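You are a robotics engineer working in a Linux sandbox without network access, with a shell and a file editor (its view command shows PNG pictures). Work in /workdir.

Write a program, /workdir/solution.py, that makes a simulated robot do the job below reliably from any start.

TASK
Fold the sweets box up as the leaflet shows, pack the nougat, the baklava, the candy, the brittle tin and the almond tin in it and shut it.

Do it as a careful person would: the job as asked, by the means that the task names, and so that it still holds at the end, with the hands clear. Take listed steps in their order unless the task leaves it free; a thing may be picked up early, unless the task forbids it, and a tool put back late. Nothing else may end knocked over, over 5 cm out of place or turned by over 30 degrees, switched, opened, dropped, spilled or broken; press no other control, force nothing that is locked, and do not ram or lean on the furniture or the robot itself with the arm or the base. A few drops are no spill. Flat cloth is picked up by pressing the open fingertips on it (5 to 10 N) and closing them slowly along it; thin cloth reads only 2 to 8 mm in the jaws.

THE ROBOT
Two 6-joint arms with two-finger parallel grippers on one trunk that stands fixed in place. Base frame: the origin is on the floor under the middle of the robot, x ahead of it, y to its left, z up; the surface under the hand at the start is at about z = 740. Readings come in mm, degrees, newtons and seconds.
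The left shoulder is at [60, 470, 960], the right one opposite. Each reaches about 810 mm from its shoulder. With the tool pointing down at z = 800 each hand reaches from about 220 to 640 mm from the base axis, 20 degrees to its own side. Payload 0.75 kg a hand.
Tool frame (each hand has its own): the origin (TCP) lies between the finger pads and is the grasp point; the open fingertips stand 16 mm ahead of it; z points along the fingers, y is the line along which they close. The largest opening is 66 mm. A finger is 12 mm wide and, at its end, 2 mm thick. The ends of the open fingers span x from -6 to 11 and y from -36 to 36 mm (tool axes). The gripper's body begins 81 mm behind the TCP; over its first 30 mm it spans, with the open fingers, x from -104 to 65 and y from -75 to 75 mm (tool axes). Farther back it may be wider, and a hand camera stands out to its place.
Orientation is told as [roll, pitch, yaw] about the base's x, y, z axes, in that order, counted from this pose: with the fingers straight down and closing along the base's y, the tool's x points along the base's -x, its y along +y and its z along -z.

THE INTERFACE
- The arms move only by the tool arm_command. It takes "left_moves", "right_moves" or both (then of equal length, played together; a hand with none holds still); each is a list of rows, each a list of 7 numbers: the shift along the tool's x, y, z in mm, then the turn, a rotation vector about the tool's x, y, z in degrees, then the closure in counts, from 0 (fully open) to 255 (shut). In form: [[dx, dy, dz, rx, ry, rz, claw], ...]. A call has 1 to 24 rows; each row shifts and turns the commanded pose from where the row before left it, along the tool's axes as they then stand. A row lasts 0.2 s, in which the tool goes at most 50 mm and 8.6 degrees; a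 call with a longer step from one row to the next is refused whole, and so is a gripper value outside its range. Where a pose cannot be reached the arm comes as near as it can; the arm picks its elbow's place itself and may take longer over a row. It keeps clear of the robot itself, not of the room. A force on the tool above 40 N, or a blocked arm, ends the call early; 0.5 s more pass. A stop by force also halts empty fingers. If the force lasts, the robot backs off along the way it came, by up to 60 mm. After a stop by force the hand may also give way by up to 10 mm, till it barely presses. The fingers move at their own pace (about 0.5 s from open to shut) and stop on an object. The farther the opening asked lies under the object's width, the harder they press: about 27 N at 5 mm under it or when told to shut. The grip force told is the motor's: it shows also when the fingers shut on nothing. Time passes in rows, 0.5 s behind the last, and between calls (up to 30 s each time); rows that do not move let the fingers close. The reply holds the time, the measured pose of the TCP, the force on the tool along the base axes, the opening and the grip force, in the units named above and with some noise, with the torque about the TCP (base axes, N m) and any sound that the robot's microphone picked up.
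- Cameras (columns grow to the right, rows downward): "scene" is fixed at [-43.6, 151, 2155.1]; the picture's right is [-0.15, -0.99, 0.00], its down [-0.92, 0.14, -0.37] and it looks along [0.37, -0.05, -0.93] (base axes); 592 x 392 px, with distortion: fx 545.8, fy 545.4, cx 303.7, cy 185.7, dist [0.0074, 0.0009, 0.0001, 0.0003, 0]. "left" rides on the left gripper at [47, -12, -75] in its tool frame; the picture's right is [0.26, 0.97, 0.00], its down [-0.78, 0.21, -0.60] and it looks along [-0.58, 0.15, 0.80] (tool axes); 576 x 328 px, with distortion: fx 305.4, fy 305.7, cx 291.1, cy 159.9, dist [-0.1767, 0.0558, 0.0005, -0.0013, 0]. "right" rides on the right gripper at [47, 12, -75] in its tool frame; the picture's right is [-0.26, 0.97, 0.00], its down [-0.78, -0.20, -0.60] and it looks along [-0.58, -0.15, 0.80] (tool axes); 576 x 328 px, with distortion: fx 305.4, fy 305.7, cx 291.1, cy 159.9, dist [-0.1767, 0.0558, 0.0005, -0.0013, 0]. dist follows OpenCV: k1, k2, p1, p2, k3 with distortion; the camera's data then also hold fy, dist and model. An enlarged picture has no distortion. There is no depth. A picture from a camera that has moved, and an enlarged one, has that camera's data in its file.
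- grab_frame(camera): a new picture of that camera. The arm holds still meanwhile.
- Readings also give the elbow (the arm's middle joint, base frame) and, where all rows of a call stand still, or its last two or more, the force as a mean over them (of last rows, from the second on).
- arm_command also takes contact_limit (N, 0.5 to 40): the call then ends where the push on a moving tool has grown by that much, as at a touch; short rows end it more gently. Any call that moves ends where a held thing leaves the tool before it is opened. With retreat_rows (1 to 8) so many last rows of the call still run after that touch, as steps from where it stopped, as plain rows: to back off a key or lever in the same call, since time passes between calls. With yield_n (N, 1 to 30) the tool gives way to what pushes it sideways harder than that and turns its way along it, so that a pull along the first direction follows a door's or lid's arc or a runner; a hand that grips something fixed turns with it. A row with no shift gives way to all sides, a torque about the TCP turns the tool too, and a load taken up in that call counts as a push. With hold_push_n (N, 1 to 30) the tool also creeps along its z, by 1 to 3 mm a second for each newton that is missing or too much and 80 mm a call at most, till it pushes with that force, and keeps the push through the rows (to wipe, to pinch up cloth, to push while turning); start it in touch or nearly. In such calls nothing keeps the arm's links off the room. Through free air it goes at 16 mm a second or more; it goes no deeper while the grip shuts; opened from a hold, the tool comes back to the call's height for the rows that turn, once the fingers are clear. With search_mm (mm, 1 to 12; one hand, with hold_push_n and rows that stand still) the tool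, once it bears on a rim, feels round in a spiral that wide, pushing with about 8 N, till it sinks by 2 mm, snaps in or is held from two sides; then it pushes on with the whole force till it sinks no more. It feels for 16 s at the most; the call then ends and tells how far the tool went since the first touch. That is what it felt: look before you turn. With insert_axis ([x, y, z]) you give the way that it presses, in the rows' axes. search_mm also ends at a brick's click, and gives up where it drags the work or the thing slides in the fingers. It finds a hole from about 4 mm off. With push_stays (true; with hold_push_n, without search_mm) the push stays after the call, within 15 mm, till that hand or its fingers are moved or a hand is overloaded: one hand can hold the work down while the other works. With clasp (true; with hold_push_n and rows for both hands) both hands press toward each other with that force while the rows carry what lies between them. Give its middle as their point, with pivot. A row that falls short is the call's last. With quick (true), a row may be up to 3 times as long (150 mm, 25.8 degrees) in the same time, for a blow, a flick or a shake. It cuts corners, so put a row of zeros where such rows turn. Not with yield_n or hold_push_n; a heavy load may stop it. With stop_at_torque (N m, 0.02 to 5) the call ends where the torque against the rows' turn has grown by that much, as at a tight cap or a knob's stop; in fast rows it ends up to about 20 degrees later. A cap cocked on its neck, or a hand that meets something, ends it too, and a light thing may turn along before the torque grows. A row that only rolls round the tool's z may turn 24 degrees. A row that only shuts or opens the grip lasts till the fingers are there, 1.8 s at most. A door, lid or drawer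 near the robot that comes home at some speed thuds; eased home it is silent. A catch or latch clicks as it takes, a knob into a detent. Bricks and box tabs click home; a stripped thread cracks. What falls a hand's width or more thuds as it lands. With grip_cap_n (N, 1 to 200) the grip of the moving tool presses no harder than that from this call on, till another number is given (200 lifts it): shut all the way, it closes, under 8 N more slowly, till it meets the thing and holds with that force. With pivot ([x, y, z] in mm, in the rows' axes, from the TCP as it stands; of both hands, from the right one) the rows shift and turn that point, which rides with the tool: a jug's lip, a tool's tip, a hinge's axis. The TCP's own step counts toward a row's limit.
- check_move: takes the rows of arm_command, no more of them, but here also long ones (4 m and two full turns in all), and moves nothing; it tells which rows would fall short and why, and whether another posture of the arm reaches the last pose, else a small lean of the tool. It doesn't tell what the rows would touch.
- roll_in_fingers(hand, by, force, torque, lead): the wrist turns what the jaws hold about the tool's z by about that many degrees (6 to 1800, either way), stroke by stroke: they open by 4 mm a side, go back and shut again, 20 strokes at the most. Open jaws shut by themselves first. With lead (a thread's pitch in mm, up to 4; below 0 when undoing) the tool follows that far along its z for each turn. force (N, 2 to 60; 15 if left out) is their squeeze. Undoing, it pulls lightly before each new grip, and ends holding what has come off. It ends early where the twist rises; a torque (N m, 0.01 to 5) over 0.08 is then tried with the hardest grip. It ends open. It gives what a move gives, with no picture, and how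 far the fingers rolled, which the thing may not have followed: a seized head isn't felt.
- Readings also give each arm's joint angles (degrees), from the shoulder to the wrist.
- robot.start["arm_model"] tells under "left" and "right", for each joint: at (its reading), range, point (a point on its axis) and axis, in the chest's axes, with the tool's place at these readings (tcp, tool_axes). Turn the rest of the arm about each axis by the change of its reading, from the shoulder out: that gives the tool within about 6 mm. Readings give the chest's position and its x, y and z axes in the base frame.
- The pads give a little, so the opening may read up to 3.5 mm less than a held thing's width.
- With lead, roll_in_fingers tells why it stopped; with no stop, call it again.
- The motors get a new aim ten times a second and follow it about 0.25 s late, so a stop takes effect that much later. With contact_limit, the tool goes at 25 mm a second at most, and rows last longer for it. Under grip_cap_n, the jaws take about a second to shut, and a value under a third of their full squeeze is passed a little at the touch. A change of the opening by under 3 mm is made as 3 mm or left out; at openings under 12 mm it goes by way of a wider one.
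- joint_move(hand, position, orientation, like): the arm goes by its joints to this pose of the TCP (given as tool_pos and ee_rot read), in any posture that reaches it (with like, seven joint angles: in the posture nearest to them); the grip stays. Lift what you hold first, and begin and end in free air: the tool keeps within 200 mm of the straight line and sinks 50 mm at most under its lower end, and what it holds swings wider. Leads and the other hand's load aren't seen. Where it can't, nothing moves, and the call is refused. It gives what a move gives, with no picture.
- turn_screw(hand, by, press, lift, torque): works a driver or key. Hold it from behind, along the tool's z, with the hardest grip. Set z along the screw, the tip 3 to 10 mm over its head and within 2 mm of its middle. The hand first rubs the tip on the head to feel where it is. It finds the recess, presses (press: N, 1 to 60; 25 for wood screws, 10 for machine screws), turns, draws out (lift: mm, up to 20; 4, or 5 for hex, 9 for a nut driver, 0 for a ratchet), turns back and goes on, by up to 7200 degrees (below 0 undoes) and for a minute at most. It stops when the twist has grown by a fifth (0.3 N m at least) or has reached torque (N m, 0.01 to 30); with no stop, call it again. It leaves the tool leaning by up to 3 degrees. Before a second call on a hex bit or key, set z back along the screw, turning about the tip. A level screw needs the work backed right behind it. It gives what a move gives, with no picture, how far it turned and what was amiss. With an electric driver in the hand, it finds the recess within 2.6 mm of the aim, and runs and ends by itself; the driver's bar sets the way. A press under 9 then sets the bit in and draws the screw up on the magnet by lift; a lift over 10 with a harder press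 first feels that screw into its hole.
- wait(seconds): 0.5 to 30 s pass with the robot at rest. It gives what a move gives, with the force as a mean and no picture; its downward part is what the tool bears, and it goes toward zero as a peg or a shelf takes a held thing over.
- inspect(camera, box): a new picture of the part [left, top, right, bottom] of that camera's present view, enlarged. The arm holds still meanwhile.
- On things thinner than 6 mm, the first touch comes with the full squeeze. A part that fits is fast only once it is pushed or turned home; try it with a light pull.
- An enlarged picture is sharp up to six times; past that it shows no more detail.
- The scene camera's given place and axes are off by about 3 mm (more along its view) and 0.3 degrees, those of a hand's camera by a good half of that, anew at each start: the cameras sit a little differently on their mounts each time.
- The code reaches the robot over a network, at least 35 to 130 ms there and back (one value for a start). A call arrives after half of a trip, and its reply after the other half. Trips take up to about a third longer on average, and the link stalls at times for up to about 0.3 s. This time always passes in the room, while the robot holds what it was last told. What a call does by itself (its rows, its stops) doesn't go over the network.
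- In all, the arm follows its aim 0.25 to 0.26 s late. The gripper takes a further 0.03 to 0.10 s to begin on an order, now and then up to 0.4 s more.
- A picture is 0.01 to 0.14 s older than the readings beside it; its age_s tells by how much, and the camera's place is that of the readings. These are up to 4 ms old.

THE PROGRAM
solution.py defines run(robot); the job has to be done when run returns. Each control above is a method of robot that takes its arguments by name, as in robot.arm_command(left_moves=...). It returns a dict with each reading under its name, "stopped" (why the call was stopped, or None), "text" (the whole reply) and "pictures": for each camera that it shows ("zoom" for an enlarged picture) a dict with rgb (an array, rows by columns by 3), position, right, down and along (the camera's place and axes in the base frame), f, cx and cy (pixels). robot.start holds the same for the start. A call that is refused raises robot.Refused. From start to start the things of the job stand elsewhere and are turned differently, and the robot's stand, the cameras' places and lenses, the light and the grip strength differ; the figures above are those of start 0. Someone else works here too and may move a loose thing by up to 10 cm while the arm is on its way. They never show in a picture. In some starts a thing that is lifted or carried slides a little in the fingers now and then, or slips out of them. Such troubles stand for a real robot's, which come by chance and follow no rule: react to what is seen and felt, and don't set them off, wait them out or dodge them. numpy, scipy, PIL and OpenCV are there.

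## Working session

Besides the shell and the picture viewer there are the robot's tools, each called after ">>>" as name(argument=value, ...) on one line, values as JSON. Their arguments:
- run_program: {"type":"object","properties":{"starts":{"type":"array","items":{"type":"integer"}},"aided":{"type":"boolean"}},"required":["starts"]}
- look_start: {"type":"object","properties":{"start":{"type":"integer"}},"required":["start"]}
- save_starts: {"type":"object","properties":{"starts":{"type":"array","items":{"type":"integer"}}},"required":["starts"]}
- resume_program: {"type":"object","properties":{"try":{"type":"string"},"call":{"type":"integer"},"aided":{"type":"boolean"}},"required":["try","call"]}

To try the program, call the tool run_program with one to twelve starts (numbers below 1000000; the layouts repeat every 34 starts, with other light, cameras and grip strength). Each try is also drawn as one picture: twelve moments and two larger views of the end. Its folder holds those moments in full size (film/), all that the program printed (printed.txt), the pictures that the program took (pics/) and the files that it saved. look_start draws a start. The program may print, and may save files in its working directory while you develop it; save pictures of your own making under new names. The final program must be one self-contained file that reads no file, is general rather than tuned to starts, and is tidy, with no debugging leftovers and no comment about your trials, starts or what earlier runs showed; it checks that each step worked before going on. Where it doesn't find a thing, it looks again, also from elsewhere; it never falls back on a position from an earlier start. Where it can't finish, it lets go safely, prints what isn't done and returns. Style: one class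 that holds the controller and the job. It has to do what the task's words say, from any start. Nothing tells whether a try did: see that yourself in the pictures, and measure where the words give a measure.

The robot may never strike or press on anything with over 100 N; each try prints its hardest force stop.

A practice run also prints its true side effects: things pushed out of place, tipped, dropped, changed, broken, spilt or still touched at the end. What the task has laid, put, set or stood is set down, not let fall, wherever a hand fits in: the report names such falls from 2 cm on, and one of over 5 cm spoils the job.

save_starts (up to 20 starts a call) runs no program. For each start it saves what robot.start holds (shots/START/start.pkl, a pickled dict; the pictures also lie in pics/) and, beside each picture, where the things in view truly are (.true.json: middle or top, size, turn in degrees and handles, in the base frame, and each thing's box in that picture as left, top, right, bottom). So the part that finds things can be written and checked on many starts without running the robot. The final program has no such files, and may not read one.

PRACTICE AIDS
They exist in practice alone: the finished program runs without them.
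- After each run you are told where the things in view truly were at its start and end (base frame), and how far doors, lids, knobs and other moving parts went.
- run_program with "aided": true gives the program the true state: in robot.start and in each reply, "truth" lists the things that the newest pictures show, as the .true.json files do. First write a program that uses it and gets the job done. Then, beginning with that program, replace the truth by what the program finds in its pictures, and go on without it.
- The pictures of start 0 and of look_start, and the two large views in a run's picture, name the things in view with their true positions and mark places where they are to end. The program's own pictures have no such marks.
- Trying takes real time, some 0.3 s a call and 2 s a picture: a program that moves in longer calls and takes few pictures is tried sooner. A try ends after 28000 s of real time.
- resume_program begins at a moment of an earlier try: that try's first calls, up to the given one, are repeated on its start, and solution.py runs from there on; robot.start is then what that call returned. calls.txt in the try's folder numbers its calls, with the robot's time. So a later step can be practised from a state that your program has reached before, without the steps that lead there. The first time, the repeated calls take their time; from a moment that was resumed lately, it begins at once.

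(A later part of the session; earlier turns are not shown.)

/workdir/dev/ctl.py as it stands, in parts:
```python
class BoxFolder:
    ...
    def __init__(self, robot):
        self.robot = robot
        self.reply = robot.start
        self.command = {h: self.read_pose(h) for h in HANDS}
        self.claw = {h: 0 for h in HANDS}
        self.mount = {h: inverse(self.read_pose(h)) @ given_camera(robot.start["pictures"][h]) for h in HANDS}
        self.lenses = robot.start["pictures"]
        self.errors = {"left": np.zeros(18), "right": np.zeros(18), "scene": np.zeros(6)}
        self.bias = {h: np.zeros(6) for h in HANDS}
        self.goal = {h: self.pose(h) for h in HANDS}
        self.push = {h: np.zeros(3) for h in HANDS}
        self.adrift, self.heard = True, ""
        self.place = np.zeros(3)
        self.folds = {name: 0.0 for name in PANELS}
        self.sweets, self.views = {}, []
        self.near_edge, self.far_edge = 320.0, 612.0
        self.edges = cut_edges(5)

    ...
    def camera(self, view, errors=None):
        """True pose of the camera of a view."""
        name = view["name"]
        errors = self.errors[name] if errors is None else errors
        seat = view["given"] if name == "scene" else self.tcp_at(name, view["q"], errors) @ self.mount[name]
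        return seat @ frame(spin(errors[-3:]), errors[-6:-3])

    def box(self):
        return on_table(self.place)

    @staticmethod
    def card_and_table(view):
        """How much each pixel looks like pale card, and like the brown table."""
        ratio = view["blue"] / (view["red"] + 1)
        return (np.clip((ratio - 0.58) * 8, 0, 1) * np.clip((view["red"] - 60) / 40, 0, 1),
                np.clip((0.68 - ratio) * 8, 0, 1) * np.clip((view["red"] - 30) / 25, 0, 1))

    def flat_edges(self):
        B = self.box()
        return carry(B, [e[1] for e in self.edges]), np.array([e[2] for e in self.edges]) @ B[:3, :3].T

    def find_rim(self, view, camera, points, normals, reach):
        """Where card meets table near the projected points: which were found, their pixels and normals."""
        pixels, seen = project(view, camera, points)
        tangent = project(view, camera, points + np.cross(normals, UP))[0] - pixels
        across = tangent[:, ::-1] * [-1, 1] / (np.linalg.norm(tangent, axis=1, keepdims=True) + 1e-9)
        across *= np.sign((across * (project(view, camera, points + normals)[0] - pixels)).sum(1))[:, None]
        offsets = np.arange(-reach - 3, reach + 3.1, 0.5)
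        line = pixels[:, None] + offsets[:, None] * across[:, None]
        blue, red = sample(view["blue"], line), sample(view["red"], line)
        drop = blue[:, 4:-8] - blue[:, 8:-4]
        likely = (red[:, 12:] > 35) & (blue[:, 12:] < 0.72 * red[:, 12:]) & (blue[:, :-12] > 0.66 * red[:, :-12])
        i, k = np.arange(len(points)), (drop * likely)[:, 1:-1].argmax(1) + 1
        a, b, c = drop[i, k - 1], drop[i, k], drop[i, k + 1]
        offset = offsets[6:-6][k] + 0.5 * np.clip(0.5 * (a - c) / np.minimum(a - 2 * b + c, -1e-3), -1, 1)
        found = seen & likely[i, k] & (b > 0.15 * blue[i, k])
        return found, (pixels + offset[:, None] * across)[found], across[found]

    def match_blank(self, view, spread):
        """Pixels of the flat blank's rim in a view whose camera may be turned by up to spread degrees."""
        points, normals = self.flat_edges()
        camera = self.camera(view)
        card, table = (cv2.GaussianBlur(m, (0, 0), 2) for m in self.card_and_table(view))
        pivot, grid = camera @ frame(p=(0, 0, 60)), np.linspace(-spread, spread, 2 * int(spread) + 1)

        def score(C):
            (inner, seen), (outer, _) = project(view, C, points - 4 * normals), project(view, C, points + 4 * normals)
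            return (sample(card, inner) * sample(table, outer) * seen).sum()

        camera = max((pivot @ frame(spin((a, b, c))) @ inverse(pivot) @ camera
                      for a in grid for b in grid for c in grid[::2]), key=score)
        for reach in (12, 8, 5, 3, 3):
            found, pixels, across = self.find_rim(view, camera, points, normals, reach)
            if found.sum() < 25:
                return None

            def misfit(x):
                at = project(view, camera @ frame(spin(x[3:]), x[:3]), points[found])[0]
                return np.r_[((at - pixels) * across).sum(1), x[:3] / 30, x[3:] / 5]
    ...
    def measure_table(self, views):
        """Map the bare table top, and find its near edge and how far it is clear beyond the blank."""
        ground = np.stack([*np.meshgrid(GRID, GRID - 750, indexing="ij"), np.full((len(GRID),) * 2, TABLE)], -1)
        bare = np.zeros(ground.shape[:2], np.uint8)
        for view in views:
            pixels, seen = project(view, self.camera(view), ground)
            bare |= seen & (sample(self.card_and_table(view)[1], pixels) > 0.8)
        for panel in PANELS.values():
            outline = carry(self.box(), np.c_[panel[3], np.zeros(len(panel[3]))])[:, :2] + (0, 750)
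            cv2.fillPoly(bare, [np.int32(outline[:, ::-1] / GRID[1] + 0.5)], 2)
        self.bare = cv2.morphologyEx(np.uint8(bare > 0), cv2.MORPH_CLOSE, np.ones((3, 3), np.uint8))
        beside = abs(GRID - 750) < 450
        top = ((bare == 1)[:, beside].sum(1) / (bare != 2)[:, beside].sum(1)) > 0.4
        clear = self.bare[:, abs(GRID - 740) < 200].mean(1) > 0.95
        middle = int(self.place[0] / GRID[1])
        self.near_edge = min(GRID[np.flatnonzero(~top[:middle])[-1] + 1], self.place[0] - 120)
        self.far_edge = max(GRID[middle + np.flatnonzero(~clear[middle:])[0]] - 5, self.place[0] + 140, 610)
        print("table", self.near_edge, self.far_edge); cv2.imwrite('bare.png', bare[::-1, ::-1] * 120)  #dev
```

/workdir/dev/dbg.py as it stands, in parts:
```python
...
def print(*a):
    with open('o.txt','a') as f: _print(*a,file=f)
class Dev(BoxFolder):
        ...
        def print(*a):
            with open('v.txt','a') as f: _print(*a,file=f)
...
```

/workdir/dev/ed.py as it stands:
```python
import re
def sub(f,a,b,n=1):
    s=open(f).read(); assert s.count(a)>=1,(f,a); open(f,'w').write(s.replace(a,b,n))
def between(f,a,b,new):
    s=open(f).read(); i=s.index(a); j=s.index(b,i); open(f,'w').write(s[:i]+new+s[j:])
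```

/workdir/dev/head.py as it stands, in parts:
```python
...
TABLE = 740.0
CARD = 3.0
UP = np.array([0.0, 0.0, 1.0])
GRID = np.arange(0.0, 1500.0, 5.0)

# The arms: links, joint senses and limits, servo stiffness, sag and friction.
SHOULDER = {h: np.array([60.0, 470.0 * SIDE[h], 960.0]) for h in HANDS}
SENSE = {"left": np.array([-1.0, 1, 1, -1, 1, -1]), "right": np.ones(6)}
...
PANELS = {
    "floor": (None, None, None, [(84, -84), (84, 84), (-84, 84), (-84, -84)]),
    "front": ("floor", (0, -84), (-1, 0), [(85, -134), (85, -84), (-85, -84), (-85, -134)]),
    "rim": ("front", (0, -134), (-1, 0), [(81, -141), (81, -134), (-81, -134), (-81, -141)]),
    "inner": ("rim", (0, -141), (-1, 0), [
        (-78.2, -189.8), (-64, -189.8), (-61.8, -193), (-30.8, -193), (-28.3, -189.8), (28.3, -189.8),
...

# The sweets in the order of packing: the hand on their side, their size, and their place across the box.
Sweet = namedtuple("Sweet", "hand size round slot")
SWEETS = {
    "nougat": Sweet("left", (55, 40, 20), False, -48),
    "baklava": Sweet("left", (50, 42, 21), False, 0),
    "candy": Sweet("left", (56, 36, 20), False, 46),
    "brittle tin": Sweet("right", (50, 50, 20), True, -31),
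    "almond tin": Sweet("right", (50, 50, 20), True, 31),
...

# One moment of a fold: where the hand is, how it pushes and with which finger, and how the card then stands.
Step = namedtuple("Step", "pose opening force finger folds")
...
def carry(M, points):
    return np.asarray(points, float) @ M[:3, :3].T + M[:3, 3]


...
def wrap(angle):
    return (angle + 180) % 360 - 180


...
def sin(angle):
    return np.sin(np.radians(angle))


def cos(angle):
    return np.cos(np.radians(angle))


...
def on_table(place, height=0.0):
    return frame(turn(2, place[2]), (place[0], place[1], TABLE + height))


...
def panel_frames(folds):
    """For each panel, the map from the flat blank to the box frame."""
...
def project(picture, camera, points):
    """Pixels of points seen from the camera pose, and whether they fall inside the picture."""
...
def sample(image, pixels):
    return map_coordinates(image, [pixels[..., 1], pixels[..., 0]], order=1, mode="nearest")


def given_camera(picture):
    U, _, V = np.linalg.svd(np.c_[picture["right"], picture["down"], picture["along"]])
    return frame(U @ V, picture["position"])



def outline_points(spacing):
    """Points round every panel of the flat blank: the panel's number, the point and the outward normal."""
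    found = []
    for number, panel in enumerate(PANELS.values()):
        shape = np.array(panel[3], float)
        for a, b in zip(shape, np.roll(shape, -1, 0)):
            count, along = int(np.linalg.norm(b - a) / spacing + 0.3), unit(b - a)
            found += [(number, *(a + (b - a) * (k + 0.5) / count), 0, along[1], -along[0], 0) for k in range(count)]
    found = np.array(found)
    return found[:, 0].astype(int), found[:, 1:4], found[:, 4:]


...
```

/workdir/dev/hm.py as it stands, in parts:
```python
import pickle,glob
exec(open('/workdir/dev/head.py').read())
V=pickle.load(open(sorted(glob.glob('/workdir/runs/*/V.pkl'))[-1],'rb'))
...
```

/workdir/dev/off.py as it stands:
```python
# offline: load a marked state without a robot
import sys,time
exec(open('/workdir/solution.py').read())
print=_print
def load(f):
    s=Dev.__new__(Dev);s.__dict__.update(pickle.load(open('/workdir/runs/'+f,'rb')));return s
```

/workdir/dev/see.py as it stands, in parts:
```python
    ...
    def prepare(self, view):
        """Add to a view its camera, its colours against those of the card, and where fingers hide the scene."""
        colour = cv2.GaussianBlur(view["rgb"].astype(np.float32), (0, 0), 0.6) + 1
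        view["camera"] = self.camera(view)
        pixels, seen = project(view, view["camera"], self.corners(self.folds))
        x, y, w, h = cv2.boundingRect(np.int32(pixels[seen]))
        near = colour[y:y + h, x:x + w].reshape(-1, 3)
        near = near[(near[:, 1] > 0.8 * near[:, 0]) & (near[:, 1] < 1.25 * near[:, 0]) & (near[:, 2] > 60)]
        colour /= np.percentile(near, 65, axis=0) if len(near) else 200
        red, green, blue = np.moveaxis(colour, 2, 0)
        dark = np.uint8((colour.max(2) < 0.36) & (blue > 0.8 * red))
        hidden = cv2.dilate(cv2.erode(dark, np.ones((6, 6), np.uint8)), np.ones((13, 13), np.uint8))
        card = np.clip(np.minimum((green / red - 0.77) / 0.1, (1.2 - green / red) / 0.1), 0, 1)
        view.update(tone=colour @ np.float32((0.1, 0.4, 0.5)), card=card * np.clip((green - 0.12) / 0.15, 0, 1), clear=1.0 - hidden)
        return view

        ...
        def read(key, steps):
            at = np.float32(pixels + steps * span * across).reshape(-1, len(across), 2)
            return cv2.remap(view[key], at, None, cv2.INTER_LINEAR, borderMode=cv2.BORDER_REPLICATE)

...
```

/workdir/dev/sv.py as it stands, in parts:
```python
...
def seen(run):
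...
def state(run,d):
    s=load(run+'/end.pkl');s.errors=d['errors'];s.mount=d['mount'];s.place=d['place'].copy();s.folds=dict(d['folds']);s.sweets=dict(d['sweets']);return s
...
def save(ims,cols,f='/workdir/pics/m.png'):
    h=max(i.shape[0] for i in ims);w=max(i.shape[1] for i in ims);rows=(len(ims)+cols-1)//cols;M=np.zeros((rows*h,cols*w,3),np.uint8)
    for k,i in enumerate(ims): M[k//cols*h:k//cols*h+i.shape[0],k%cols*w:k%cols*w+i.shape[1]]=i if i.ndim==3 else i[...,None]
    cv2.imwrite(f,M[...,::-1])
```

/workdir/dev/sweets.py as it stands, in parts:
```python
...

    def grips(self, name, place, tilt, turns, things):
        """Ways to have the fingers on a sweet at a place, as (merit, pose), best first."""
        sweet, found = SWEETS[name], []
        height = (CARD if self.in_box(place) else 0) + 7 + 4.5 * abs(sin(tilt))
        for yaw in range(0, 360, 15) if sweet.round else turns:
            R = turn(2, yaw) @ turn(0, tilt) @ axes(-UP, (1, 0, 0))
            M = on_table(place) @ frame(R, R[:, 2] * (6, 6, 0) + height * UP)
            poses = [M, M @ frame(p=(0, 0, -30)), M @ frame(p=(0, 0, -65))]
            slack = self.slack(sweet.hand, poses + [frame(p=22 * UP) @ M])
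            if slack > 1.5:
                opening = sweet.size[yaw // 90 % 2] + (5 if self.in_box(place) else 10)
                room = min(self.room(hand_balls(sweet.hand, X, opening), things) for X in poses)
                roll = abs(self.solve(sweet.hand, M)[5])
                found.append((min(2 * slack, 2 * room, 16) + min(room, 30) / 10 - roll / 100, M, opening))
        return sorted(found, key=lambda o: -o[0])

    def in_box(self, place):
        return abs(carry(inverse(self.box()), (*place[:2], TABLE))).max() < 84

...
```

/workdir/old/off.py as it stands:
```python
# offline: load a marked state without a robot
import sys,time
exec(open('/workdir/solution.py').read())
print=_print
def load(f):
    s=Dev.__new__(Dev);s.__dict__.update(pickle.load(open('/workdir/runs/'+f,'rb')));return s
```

View /workdir/pics/m.png

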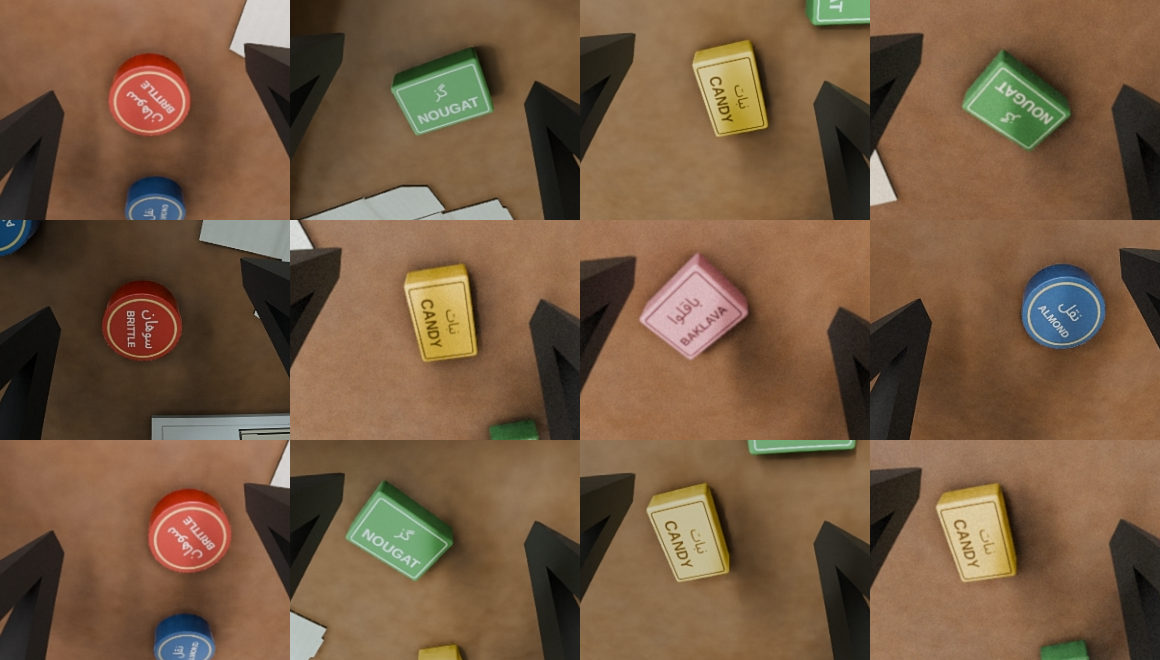

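```bash
cd /workdir; cat > /tmp/a.py <<'E'
exec(open('/workdir/dev/sv.py').read())
import json,colorsys
from collections import defaultdict
D=defaultdict(list);ims=[]
for k in range(24):
    r=pickle.load(open(f'/workdir/shots/{k}/start.pkl','rb'))
    for c in ('scene','left','right'):
        p=r['pictures'][c];T={t['name']:t for t in json.load(open(f'/workdir/shots/{k}/pics/000_{c}.true.json'))['things']}
        rgb=np.asarray(p['rgb']).astype(np.float32)+1
        C=given_camera(p)
        g=np.stack([*np.meshgrid(np.arange(330,600,10.),np.arange(-560,560,10.)),],-1).reshape(-1,2);g=np.c_[g,0*g[:,0]+TABLE]
        px,sn=project(p,C,g);col=rgb[px[sn,1].astype(int),px[sn,0].astype(int)]
        br=col[(col[:,2]<.68*col[:,0])&(col[:,0]>45)];wh=col[(col[:,2]>.7*col[:,0])&(col[:,0]>100)]
        if len(br)<30 or len(wh)<20: continue
        tb,w=np.median(br,0),np.median(wh,0);D['table',c].append(tb/w);D['white',c].append(w/w[1]);D['bright',c].append(w/255)
        if c=='scene':
          for n in SWEETS:
            if n in T:
                px,sn=project(p,C,np.array(T[n]['centre'],float)+(0,0,10));x,y=np.int32(px+.5)
                if sn and 14<x<575 and 14<y<375: ims.append((n,cv2.resize(np.asarray(p['rgb'])[y-14:y+14,x-14:x+14],None,fx=2,fy=2,interpolation=0)))
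np.set_printoptions(precision=2)
for k,v in D.items(): v=np.array(v);print(k,len(v),v.min(0),np.median(v,0),v.max(0))
save([i for n in SWEETS for j in range(22) for i in [([i for m,i in ims if m==n]+[np.zeros((56,56,3),np.uint8)]*24)[j]]],22)
E
python3 /tmp/a.py
```

```text
('table', 'scene') 24 [0.51 0.36 0.24] [0.56 0.4  0.28] [0.71 0.53 0.4 ]
('white', 'scene') 24 [0.99 1.   0.87] [1.04 1.   0.92] [1.14 1.   0.97]
('bright', 'scene') 24 [0.62 0.58 0.52] [0.74 0.72 0.66] [0.91 0.83 0.76]
('table', 'left') 23 [0.48 0.32 0.19] [0.55 0.38 0.24] [0.68 0.49 0.36]
('white', 'left') 23 [0.97 1.   0.88] [1.04 1.   0.93] [1.11 1.   0.97]
('bright', 'left') 23 [0.61 0.56 0.5 ] [0.75 0.72 0.67] [0.86 0.8  0.74]
('table', 'right') 24 [0.53 0.38 0.25] [0.59 0.41 0.28] [0.7  0.51 0.38]
('white', 'right') 24 [0.95 1.   0.85] [1.04 1.   0.93] [1.16 1.   1.  ]
('bright', 'right') 24 [0.63 0.59 0.53] [0.74 0.72 0.66] [0.85 0.84 0.78]
```

View /workdir/pics/m.png

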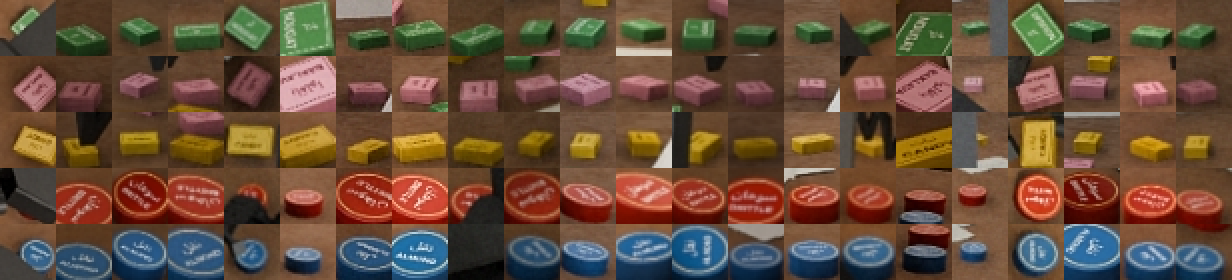

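```bash
cd /workdir; cat > /tmp/a.py <<'E'
exec(open('/workdir/dev/sv.py').read())
from collections import defaultdict
D=defaultdict(list)
def hull(v,C,n,p,grow=0):
    s=SWEETS[n];a=np.radians(np.arange(0,360,15.))
    o=np.c_[np.cos(a),np.sin(a)]*(25+grow) if s.round else np.array([(x*(s.size[0]/2+grow),y*(s.size[1]/2+grow)) for x in(1,-1) for y in(1,-1)])
    P=np.vstack([np.c_[o,0*o[:,0]+z] for z in(-min(grow,0),s.size[2]+grow)]);px,sn=project(v,C,carry(on_table(p),P))
    m=np.zeros(v['rgb'].shape[:2],np.uint8)
    if sn.all(): cv2.fillConvexPoly(m,np.int32(cv2.convexHull(np.float32(px))+.5),1)
    return m>0
for f in sorted(glob.glob('/workdir/runs/05*/seen.pkl')):
    run=f.split('/')[-2]
    for d in seen(run):
        s=state(run,d)
        for v in d['views']:
            C=s.camera(v);hsv=cv2.cvtColor(cv2.GaussianBlur(v['rgb'].astype(np.float32)/255,(0,0),.7),cv2.COLOR_RGB2HSV)
            if d['kind']=='sweet':
                m=hull(v,C,d['name'],d['sweets'][d['name']],-4);D[d['name']].append(hsv[m])
            if d['kind']=='box':
                m=np.zeros(v['rgb'].shape[:2],np.uint8)
                for n,F in panel_frames(s.folds).items():
                    o=np.array(PANELS[n][3],float);px,sn=project(v,C,carry(s.box()@F,np.c_[o,0*o[:,0]+3]))
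                    if sn.all(): cv2.fillPoly(m,[np.int32(px)],1)
                m=(cv2.erode(m,np.ones((5,5),np.uint8))>0)&(hsv[...,2]>.17);D['card'].append(hsv[m][::20])
                g=np.stack([*np.meshgrid(np.arange(330,600,6.),np.arange(-560,560,6.)),],-1).reshape(-1,2);g=np.c_[g,0*g[:,0]+TABLE]
                px,sn=project(v,C,g);c=hsv[px[sn,1].astype(int),px[sn,0].astype(int)];D['table'].append(c[(c[:,1]>.35)&(c[:,2]>.17)][::5])
np.set_printoptions(precision=2)
for k,L in D.items():
    a=np.vstack(L);h=wrap(a[:,0]-(0 if k not in('almond tin',) else 180));P=(1,5,25,50,75,95,99)
    print(k,len(a),'h',np.percentile(h,P).round(),'s',np.percentile(a[:,1],P),'v',np.percentile(a[:,2],(1,50,99)))
a=np.vstack(D['card']);print(np.histogram2d(a[:,1],a[:,0],[np.arange(0,1.01,.1),[0,15,25,30,35,40,45,50,60,90,180,360]])[0].astype(int))
a=np.vstack(D['candy']);print(np.histogram2d(a[:,1],a[:,0],[np.arange(0,1.01,.1),[0,15,25,30,35,40,45,50,60,90,180,360]])[0].astype(int))
E
python3 /tmp/a.py
```

```text
card 1117107 h [ 28.  31.  34.  37.  44. 103. 145.] s [0.02 0.04 0.08 0.1  0.13 0.22 0.39] v [0.19 0.76 0.89]
table 245931 h [ 7. 24. 25. 26. 28. 31. 94.] s [0.36 0.41 0.51 0.56 0.59 0.63 0.8 ] v [0.21 0.46 0.65]
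brittle tin 11008 h [ 5.  6.  6.  7.  9. 18. 26.] s [0.22 0.3  0.49 0.63 0.68 0.81 0.99] v [0.24 0.76 0.89]
nougat 12582 h [ 89. 103. 112. 122. 124. 134. 143.] s [0.13 0.16 0.27 0.32 0.39 0.54 0.58] v [0.22 0.62 0.79]
candy 14910 h [38. 41. 43. 44. 47. 48. 49.] s [0.23 0.24 0.29 0.43 0.58 0.72 0.81] v [0.49 0.77 0.88]
baklava 4394 h [-9. -8. -7. -6. -4. -3. -2.] s [0.16 0.16 0.17 0.18 0.23 0.3  0.34] v [0.6  0.84 0.86]
almond tin 3894 h [-97.  -4.  28.  29.  30.  31.  33.] s [0.04 0.08 0.43 0.56 0.58 0.62 0.66] v [0.42 0.58 0.75]
[[     1     75   6678  97111 143201  66469  19665  41954  85886  72942     18]
 [     3   1228  15080 189568 190899  81240  26634  10414   1750      2      0]
 [     0    361   2876   8551  12906   2832   2637    914      3      0      0]
 [     0    443   2963   6516   8922   4484   2373     47      0      0      0]
 [     0    576   1301   2451   2215    810     57      0      0      0      0]
 [     0    316   1090    172     85     19      0      0      0      0      0]
 [     0     38    286     24      7      1      0      0      0      0      0]
 [     0      0     12      1      0      0      0      0      0      0      0]
 [     0      0      0      0      0      0      0      0      0      0      0]
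 [     0      0      0      0      0      0      0      0      0      0      0]]
[[   0    0    0    0    0    0    0    0    0    0    0]
 [   0    0    0    0    0    0   18   21    0    0    0]
 [   0    0    0    0   21 1405 2766   12    0    0    0]
 [   0    0    0    0  113 1672  752    0    0    0    0]
 [   0    0    0    0  247 1440  585    0    0    0    0]
 [   0    0    0    0   83 1597 1023    0    0    0    0]
 [   0    0    0    0    6 1499  692    0    0    0    0]
 [   0    0    0    0    0  434  353    0    0    0    0]
 [   0    0    0    0    0  132   35    0    0    0    0]
 [   0    0    0    0    0    4    0    0    0    0    0]]
```

```bash
cd /workdir; cat > /tmp/e.py <<'E'
exec(open('dev/ed.py').read())
between('dev/head.py','# The sweets in the order','# One moment','''# The sweets in the order of packing: the hand on their side, their size, their place across the box,
# and their colour as hue, spread of hue, least saturation and least chroma.
Sweet = namedtuple("Sweet", "hand size round slot colour")
SWEETS = {
    "nougat": Sweet("left", (55, 40, 20), False, -48, (120, 45, 0.17, 0.05)),
    "baklava": Sweet("left", (50, 42, 21), False, 0, (338, 19, 0.1, 0.06)),
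    "candy": Sweet("left", (56, 36, 20), False, 46, (48, 12, 0.2, 0.2)),
    "brittle tin": Sweet("right", (50, 50, 20), True, -31, (3, 10, 0.35, 0.12)),
    "almond tin": Sweet("right", (50, 50, 20), True, 31, (212, 25, 0.22, 0.07)),
}

''')
sub('dev/head.py','''def outline_points(spacing):''','''def sweet_corners(name):
    """Points on the edges of a sweet's top and bottom."""
    sweet = SWEETS[name]
    ring = COMPASS.T if sweet.round else np.array(list(product((1, -1), repeat=2)))
    return np.vstack([np.c_[ring / 2, np.full(len(ring), z)] for z in (0, 1)]) * sweet.size


def outline_points(spacing):''')
sub('dev/head.py','''GRID = np.arange(0.0, 1500.0, 5.0)
''','''GRID = np.arange(0.0, 1500.0, 5.0)
GROUND = np.stack(np.broadcast_arrays(GRID[:, None], GRID - 750, TABLE), -1)
COMPASS = np.array([wave(np.radians(np.arange(0, 360, 10))) for wave in (np.cos, np.sin)])
''')
sub('dev/ctl.py','''        ground = np.stack([*np.meshgrid(GRID, GRID - 750, indexing="ij"), np.full((len(GRID),) * 2, TABLE)], -1)
        bare = np.zeros(ground.shape[:2], np.uint8)
        for view in views:
            pixels, seen = project(view, self.camera(view), ground)''','''        bare = np.zeros(GROUND.shape[:2], np.uint8)
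        for view in views:
            pixels, seen = project(view, self.camera(view), GROUND)''')
sub('dev/ctl.py','''        self.sweets, self.views = {}, []
''','''        self.sweets, self.views = {}, []
        self.white = dict.fromkeys(self.lenses, (190.0, 183.0, 170.0))
''')
between('dev/see.py','''        colour /= np.percentile(near''','''    @staticmethod
    def shown''','''        if len(near) > 2500:
            self.white[view["name"]] = np.percentile(near, 65, axis=0)
        colour /= self.white[view["name"]]
        red, green, blue = np.moveaxis(colour, 2, 0)
        dark = np.uint8((colour.max(2) < 0.36) & (blue > 0.8 * red))
        hidden = cv2.dilate(cv2.erode(dark, np.ones((6, 6), np.uint8)), np.ones((13, 13), np.uint8))
        card = np.clip(np.minimum(green / red - 0.77, 1.2 - green / red) / 0.1, 0, 1)
        view.update(tone=colour @ np.float32((0.1, 0.4, 0.5)), card=card * np.clip((green - 0.12) / 0.15, 0, 1),
                    clear=1.0 - hidden, hsv=cv2.cvtColor(colour, cv2.COLOR_RGB2HSV))
        return view

''')
sub('dev/sweets.py','''    def grips(self''','''    @staticmethod
    def tinted(view, name):
        """The pixels of a view that have a sweet's colour."""
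        hue, saturation, value = np.moveaxis(view["hsv"], 2, 0)
        own, spread, pale, dull = SWEETS[name].colour
        mask = (abs(wrap(hue - own)) < spread) & (saturation > pale) & (saturation * value > dull)
        return cv2.morphologyEx(np.uint8(mask), cv2.MORPH_OPEN, np.ones((2, 2), np.uint8), anchor=(0, 0))

    def sight(self, views, name):
        """Where the views show a sweet, and by how many mm its outline misses; None if they do not show it."""
        masks, votes = [self.tinted(view, name) for view in views], 0
        for view, mask in zip(views, masks):
            pixels, seen = project(view, view["camera"], GROUND + 14 * UP)
            votes = votes + np.float32(sample(np.float32(mask), pixels) * seen)
        table = cv2.blur(np.float32(self.bare), (25, 25)) > 0.35
        votes = (cv2.blur(votes, (7, 7)) - 2.5 * cv2.blur(votes, (25, 25))) * table * (GROUND[..., 0] < 800)
        if votes.max() < 0.15:
            return None
        spot, corners, patches = GROUND.reshape(-1, 3)[votes.argmax()], sweet_corners(name), []
        for view, mask in zip(views, masks):
            size = view["f"] / ((spot - view["camera"][:3, 3]) @ view["camera"][:3, 2])
            found = np.argwhere(mask)[:, ::-1]
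            found = found[np.linalg.norm(found - project(view, view["camera"], spot + 10 * UP)[0], axis=1) < 55 * size]
            if len(found) > 350 * size ** 2:
                _, labels = cv2.connectedComponents(cv2.dilate(mask, np.ones((3, 3), np.uint8), iterations=int(3 * size)))
                labels = labels[found[:, 1], found[:, 0]]
                patches.append((view, size, (found[labels == np.bincount(labels).argmax()] @ COMPASS).max(0)))
        if not patches:
            return None

        def misfit(place):
            points = carry(on_table(place, CARD * self.in_box(spot)), corners)
            miss = np.concatenate([((project(view, view["camera"], points)[0] @ COMPASS).max(0) - reach - 0.5) / size
                                   for view, size, reach in patches])
            return np.where(miss > 0, 1.5 * np.log1p(abs(miss) / 1.5), miss)

        yaws = (0,) if SWEETS[name].round else (0, 45, 90, 135)
        fit = min((least_squares(misfit, (*spot[:2], yaw)) for yaw in yaws), key=lambda f: f.cost)
        return fit.x, np.sqrt(np.mean(fit.fun ** 2))

    def grips(self''')
E
python3 /tmp/e.py; ./mk.sh; cat > dev/st.py <<'E'
exec(open('/workdir/dev/sv.py').read())
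import json
from collections import defaultdict
def err(n,r,t):
    if r is None: return None
    return np.r_[r[0][:2]-t[:2],0 if SWEETS[n].round else (r[0][2]-t[2]+90)%180-90,r[1]]
def white(s): s.white=getattr(s,'white',None) or dict.fromkeys(s.lenses,(190.,183.,170.))
if __name__=='__main__':
  D=defaultdict(list);np.set_printoptions(precision=1)
  for f in sorted(glob.glob('/workdir/runs/%s*/seen.pkl'%sys.argv[1])):
    run=f.split('/')[-2];W=None
    for i,d in enumerate(seen(run)):
        if d['kind'] not in sys.argv[2:]: 
            continue
        s=state(run,d);s.white=W;white(s);W=s.white
        if d['kind']=='box' and i%4: continue
        views=[s.prepare(v) for v in d['views']]
        for n in [d['name']] if d['kind']=='sweet' else SWEETS:
            t=np.r_[d['true'][n]['centre'][:2],d['true'][n]['yaw']] if n in d.get('true',{}) else d['sweets'].get(n)
            if t is None: continue
            e=err(n,s.sight(views,n),t);D[d['kind'],n].append(e)
            if d['kind']=='sweet' or e is not None and (abs(e[:2]).max()>6 or abs(e[2])>10): print(run,i,d['kind'],n,e)
  for k,L in D.items():
    a=np.array([e for e in L if e is not None]);print(k,len(L),'seen',len(a),'median',np.median(abs(a),0),'90%',np.percentile(abs(a),90,axis=0))
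E
python3 dev/st.py 05 sweet sweets box 2>&1 | tail -70
```

```text
053_start0 12 box brittle tin [-1.7  9.2  0.   1.7]
053_start0 16 box nougat [ 1.6 -3.9 23.1  2. ]
053_start0 16 box candy [-179.2 -692.1  -10.9    2.6]
053_start0 16 box brittle tin [-2.   7.   0.   1.6]
053_start11 0 sweets nougat [ -6.1  16.6 -12.4   1.3]
053_start11 0 sweets baklava [ -6.5  26.4 -63.8   1.5]
053_start11 0 sweets candy [-3.1 12.2  1.5  1. ]
053_start11 1 sweet almond tin [-0.6 -1.5  0.   0.5]
053_start11 3 sweets nougat [ -6.1  16.2 -12.4   1.2]
053_start11 3 sweets baklava [ -5.5  19.6 -66.3   1.4]
053_start11 3 sweets candy [-3.1 10.7  0.9  1.1]
053_start11 4 box baklava [ -1.1   3.7 -68.5   1.5]
053_start11 4 box brittle tin [-71.4 666.4   0.    2.9]
053_start11 8 box baklava [ -0.5   1.8 -71.9   1.5]
053_start11 8 box brittle tin [-71.3 663.5   0.    2.9]
053_start11 12 box baklava [ -0.1   2.5 -71.7   1.5]
053_start11 12 box candy [-344.1 -388.6   -5.2    9.7]
053_start11 12 box brittle tin [-97.9 681.7   0.    2.1]
053_start14 0 sweets nougat [-5.3 13.6 -6.7  1. ]
053_start14 0 sweets baklava [-4.6 18.4  1.9  1.6]
053_start14 0 sweets candy [-7.9 14.1 14.   0.8]
053_start14 1 sweet brittle tin [-2.9 -2.1  0.   0.6]
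053_start14 3 sweets nougat [-5.5 11.3 -7.5  1.2]
053_start14 3 sweets baklava [-2.4 18.2  1.1  1.5]
053_start14 3 sweets candy [-7.5 13.1 10.7  0.8]
053_start14 4 box brittle tin [-3.7  6.6  0.   1.4]
053_start14 8 box brittle tin [-3.4  6.3  0.   1.4]
053_start14 12 box brittle tin [-2.5  7.8  0.   1.5]
053_start18 0 sweets baklava [  2.2   3.2 -18.5   1.9]
053_start18 0 sweets almond tin [  8.5 -11.7   0.    2.6]
053_start18 1 sweet nougat [ 1.3  0.4 -0.3  0.9]
053_start18 4 sweet candy [ 0.4  1.1 -0.   0.8]
053_start18 6 sweets baklava [  2.2   3.2 -18.5   1.9]
053_start18 8 box baklava [-396.4 -759.   -42.7    2.8]
053_start18 8 box brittle tin [0.1 7.7 0.  1.6]
053_start18 8 box almond tin [-4.2 52.7  0.   2.7]
053_start18 12 box baklava [-402.3 -757.3  -46.9    2.8]
053_start18 12 box brittle tin [-0.4  7.7  0.   1.7]
053_start18 12 box almond tin [-5.1 32.8  0.   2.4]
053_start18 16 box baklava [-399.9 -757.4  -46.7    2.6]
053_start18 16 box brittle tin [-0.2  9.7  0.   1.6]
053_start18 16 box almond tin [-4.  37.2  0.   2.4]
053_start18 20 box baklava [-405.9 -759.9  -48.1    3. ]
053_start18 20 box candy [-180.  -394.9   -6.1    7.6]
053_start18 20 box brittle tin [399.1 659.9   0.    2.7]
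053_start7 0 sweets nougat [30.  18.  65.5  2.6]
053_start7 0 sweets candy [0.5 7.6 6.6 0.7]
053_start7 1 sweet candy [ 0.6  0.7 -0.4  0.9]
053_start7 3 sweets nougat [ 1.5  8.5 -4.4  1.1]
053_start7 3 sweets baklava [ 0.1 11.4  8.8  1.5]
053_start7 3 sweets candy [0.8 7.6 1.9 0.8]
053_start7 4 box baklava [ 3.5 -4.  10.7  1.4]
053_start7 8 box brittle tin [-2.   6.   0.   0.7]
053_start7 12 box baklava [ 2.9 -0.4 11.8  1.2]
053_start7 12 box brittle tin [-2.3  6.4  0.   2. ]
('sweets', 'nougat') 23 seen 23 median [ 5.1 11.4  6.9  1.2] 90% [21.9 16.5 52.7  2.5]
('sweets', 'baklava') 23 seen 20 median [ 2.7 11.2 13.7  1.6] 90% [ 5.6 19.2 64.1  1.9]
('sweets', 'candy') 23 seen 23 median [3.1 8.5 2.6 1.2] 90% [ 8.2 14.3 13.9  1.7]
('sweets', 'brittle tin') 23 seen 22 median [1.5 1.8 0.  1.1] 90% [4.3 5.  0.  1.7]
('sweets', 'almond tin') 23 seen 23 median [3.1 4.3 0.  1.2] 90% [ 8.5 15.   0.   2.6]
('box', 'nougat') 35 seen 34 median [1.3 3.2 4.7 1.5] 90% [ 3.3  7.9 20.8  2.4]
('box', 'baklava') 35 seen 22 median [ 1.9  2.9 11.2  1.8] 90% [399.5 757.4  71.4   2.7]
('box', 'candy') 35 seen 28 median [2.1 4.9 2.8 1.3] 90% [ 63.4 122.4   6.2   2.8]
('box', 'brittle tin') 35 seen 29 median [2.5 6.6 0.  1.6] 90% [ 71.3 660.6   0.    2.7]
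('box', 'almond tin') 35 seen 28 median [4.2 1.9 0.  1.8] 90% [ 6.5 34.1  0.   2.4]
('sweet', 'brittle tin') 3 seen 3 median [2.7 2.1 0.  0.6] 90% [2.9 4.7 0.  0.6]
('sweet', 'nougat') 3 seen 3 median [1.3 0.8 0.8 0.9] 90% [2.9 2.6 0.9 0.9]
('sweet', 'candy') 4 seen 4 median [0.5 1.1 0.5 0.8] 90% [ 32.3 131.6  40.5   6. ]
('sweet', 'baklava') 1 seen 1 median [1.  1.6 1.2 1.1] 90% [1.  1.6 1.2 1.1]
('sweet', 'almond tin') 1 seen 1 median [0.6 1.5 0.  0.5] 90% [0.6 1.5 0.  0.5]
```

```bash
cd /workdir; cat > /tmp/a.py <<'E'
exec(open('/workdir/dev/st.py').read().split("if __name__")[0])
COL=dict(zip(SWEETS,[(0,255,0),(255,0,255),(255,255,0),(255,0,0),(0,128,255)]))
ims=[]
for run,i in (('053_start18',12),('053_start11',12)):
    d=seen(run)[i];s=state(run,d);s.white=None;white(s)
    for v in d['views'][2:]+d['views'][:1]:
        s.prepare(v);im=v['rgb'].copy()
        for n in SWEETS: im[s.tinted(v,n)>0]=COL[n]
        ims+=[v['rgb'],im]
save(ims[:4]+ims[6:10],2)
E
python3 /tmp/a.py
```

```text
(no output)
```

View /workdir/pics/m.png

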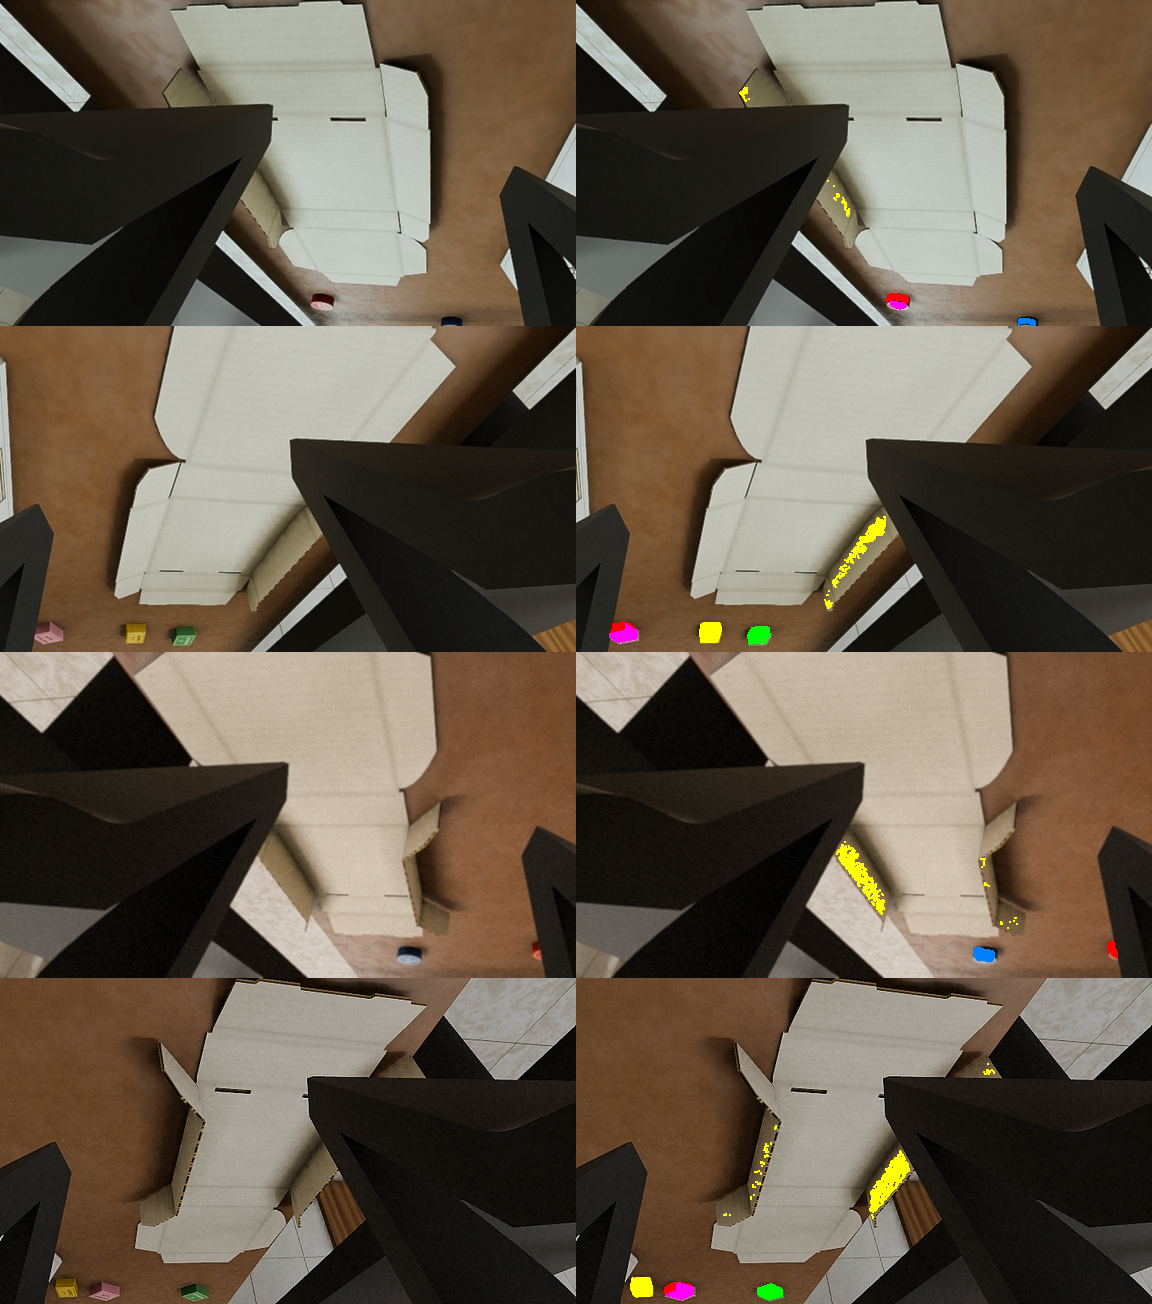

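```bash
cd /workdir; cat > /tmp/a.py <<'E'
exec(open('/workdir/dev/st.py').read().split("if __name__")[0])
D=defaultdict(list)
def hull(v,C,n,p,grow=0):
    c=sweet_corners(n);c=c+np.sign(c-(0,0,10))*grow;px,sn=project(v,C,carry(on_table(p),c))
    m=np.zeros(v['rgb'].shape[:2],np.uint8)
    if sn.all(): cv2.fillConvexPoly(m,np.int32(cv2.convexHull(np.float32(px))+.5),1)
    return m>0
for f in sorted(glob.glob('/workdir/runs/05*/seen.pkl')):
    run=f.split('/')[-2];W=None
    for i,d in enumerate(seen(run)):
        s=state(run,d);s.white=W;white(s);W=s.white
        if d['kind']=='box' and i%3: continue
        for v in d['views']:
            s.prepare(v);C=v['camera'];hsv=v['hsv']
            for n in ('baklava','brittle tin','candy'):
                if n in d['sweets']:
                    m=hull(v,C,n,d['sweets'][n],12)&(v['clear']>0);a=hsv[m];h=wrap(a[:,0])
                    a=a[(h>33)&(h<70)&(a[:,1]>.2)] if n=='candy' else a[(h<16)&(h>-50)&(a[:,1]>.08)&(a[:,2]>.15)]
                    if len(a)>60: D[n].append(a[np.random.randint(len(a),size=200)])
            if d['kind']=='box':
                m=np.zeros(v['rgb'].shape[:2],np.uint8)
                for n,F in panel_frames(s.folds).items():
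                    o=np.array(PANELS[n][3],float);px,sn=project(v,C,carry(s.box()@F,np.c_[o,0*o[:,0]+3]))
                    if sn.all(): cv2.fillPoly(m,[np.int32(px)],1)
                a=hsv[m>0];D['card'].append(a[(a[:,0]>33)&(a[:,0]<70)&(a[:,1]>.2)])
pickle.dump(dict(D),open('/tmp/col.pkl','wb'))
def H(a,b,x,y): h=np.histogram2d(a,b,[x,y])[0];print('   ',np.round(y,2));[print(round(x[i],2),(1000*r/len(a)).astype(int)) for i,r in enumerate(h)]
for n in('baklava','brittle tin'):
    a=np.vstack(D[n]);print(n,len(D[n]));H(a[:,1],wrap(a[:,0]),np.arange(0,1.01,.1),np.arange(-32,17,4))
for n in('candy','card'):
    a=np.vstack(D[n]);print(n,len(a),np.percentile(a[:,0],(5,25,50,75,95)));H(a[:,1],a[:,2],np.arange(.2,1.01,.1),np.arange(0,1.5,.15))
E
python3 /tmp/a.py
```

```text
baklava 24
    [-32 -28 -24 -20 -16 -12  -8  -4   0   4   8  12  16]
0.0 [0 0 0 0 0 0 0 0 0 0 0 0]
0.1 [ 1  8 16 11  0  1  0  0  0  0  0  0]
0.2 [  0   2  24 158 100  52  24  15  11   5   1   0]
0.3 [ 0  0  5 39 83 63 40 27 27 23 21 26]
0.4 [ 0  0  0  0 25 13 17  7  6 18 25 35]
0.5 [ 0  0  0  0  0  0  0  2  3  5  5 14]
0.6 [0 0 0 0 0 0 0 0 0 0 0 0]
0.7 [0 0 0 0 0 0 0 0 0 0 0 0]
0.8 [0 0 0 0 0 0 0 0 0 0 0 0]
0.9 [0 0 0 0 0 0 0 0 0 0 0 0]
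brittle tin 38
    [-32 -28 -24 -20 -16 -12  -8  -4   0   4   8  12  16]
0.0 [0 0 0 0 0 0 0 0 0 1 4 3]
0.1 [ 0  0  1  5  4  3  6  3  5  3  6 22]
0.2 [0 0 0 0 0 0 2 3 8 4 1 3]
0.3 [ 0  0  0  0  0  0  0  1  7 15  1  3]
0.4 [ 0  0  0  0  0  0  0  0  1 39  7  9]
0.5 [ 0  0  0  0  0  0  0  0  0 42 44 72]
0.6 [ 0  0  0  0  0  0  0  0  0 41 74 70]
0.7 [ 0  0  0  0  0  0  0  0  0 29 69 47]
0.8 [ 0  0  0  0  0  0  0  0  0  8 48 24]
0.9 [  0   0   0   0   0   0   0   0   7 155  64   9]
candy 7000 [34.4 39.6 43.  44.7 46. ]
    [0.  0.1 0.3 0.5 0.6 0.8 0.9 1.1 1.2 1.4]
0.2 [ 7  0  0  0  1  1 17 12  0]
0.3 [ 2  2  0  0  3  7 21  2  1]
0.4 [ 0  3  0  1  1  6 10  1  2]
0.5 [ 0  1  0  3 16 22 77  7  0]
0.6 [  0   0   1  26  27  33 148   1   0]
0.7 [ 0  0 12 37 29 47 62  0  0]
0.8 [ 0  1 14 47 46 48  0  0  0]
0.9 [ 0  1  5 74 62 27  0  0  0]
card 275553 [33.7 36.  37.9 40.3 43.4]
    [0.  0.1 0.3 0.5 0.6 0.8 0.9 1.1 1.2 1.4]
0.2 [ 45 206  49 149 175  59   2   0   0]
0.3 [22 23 65 94 56  3  0  0  0]
0.4 [ 5 11 12  4  0  0  0  0  0]
0.5 [2 3 1 0 0 0 0 0 0]
0.6 [1 0 0 0 0 0 0 0 0]
0.7 [0 0 0 0 0 0 0 0 0]
0.8 [0 0 0 0 0 0 0 0 0]
0.9 [0 0 0 0 0 0 0 0 0]
```

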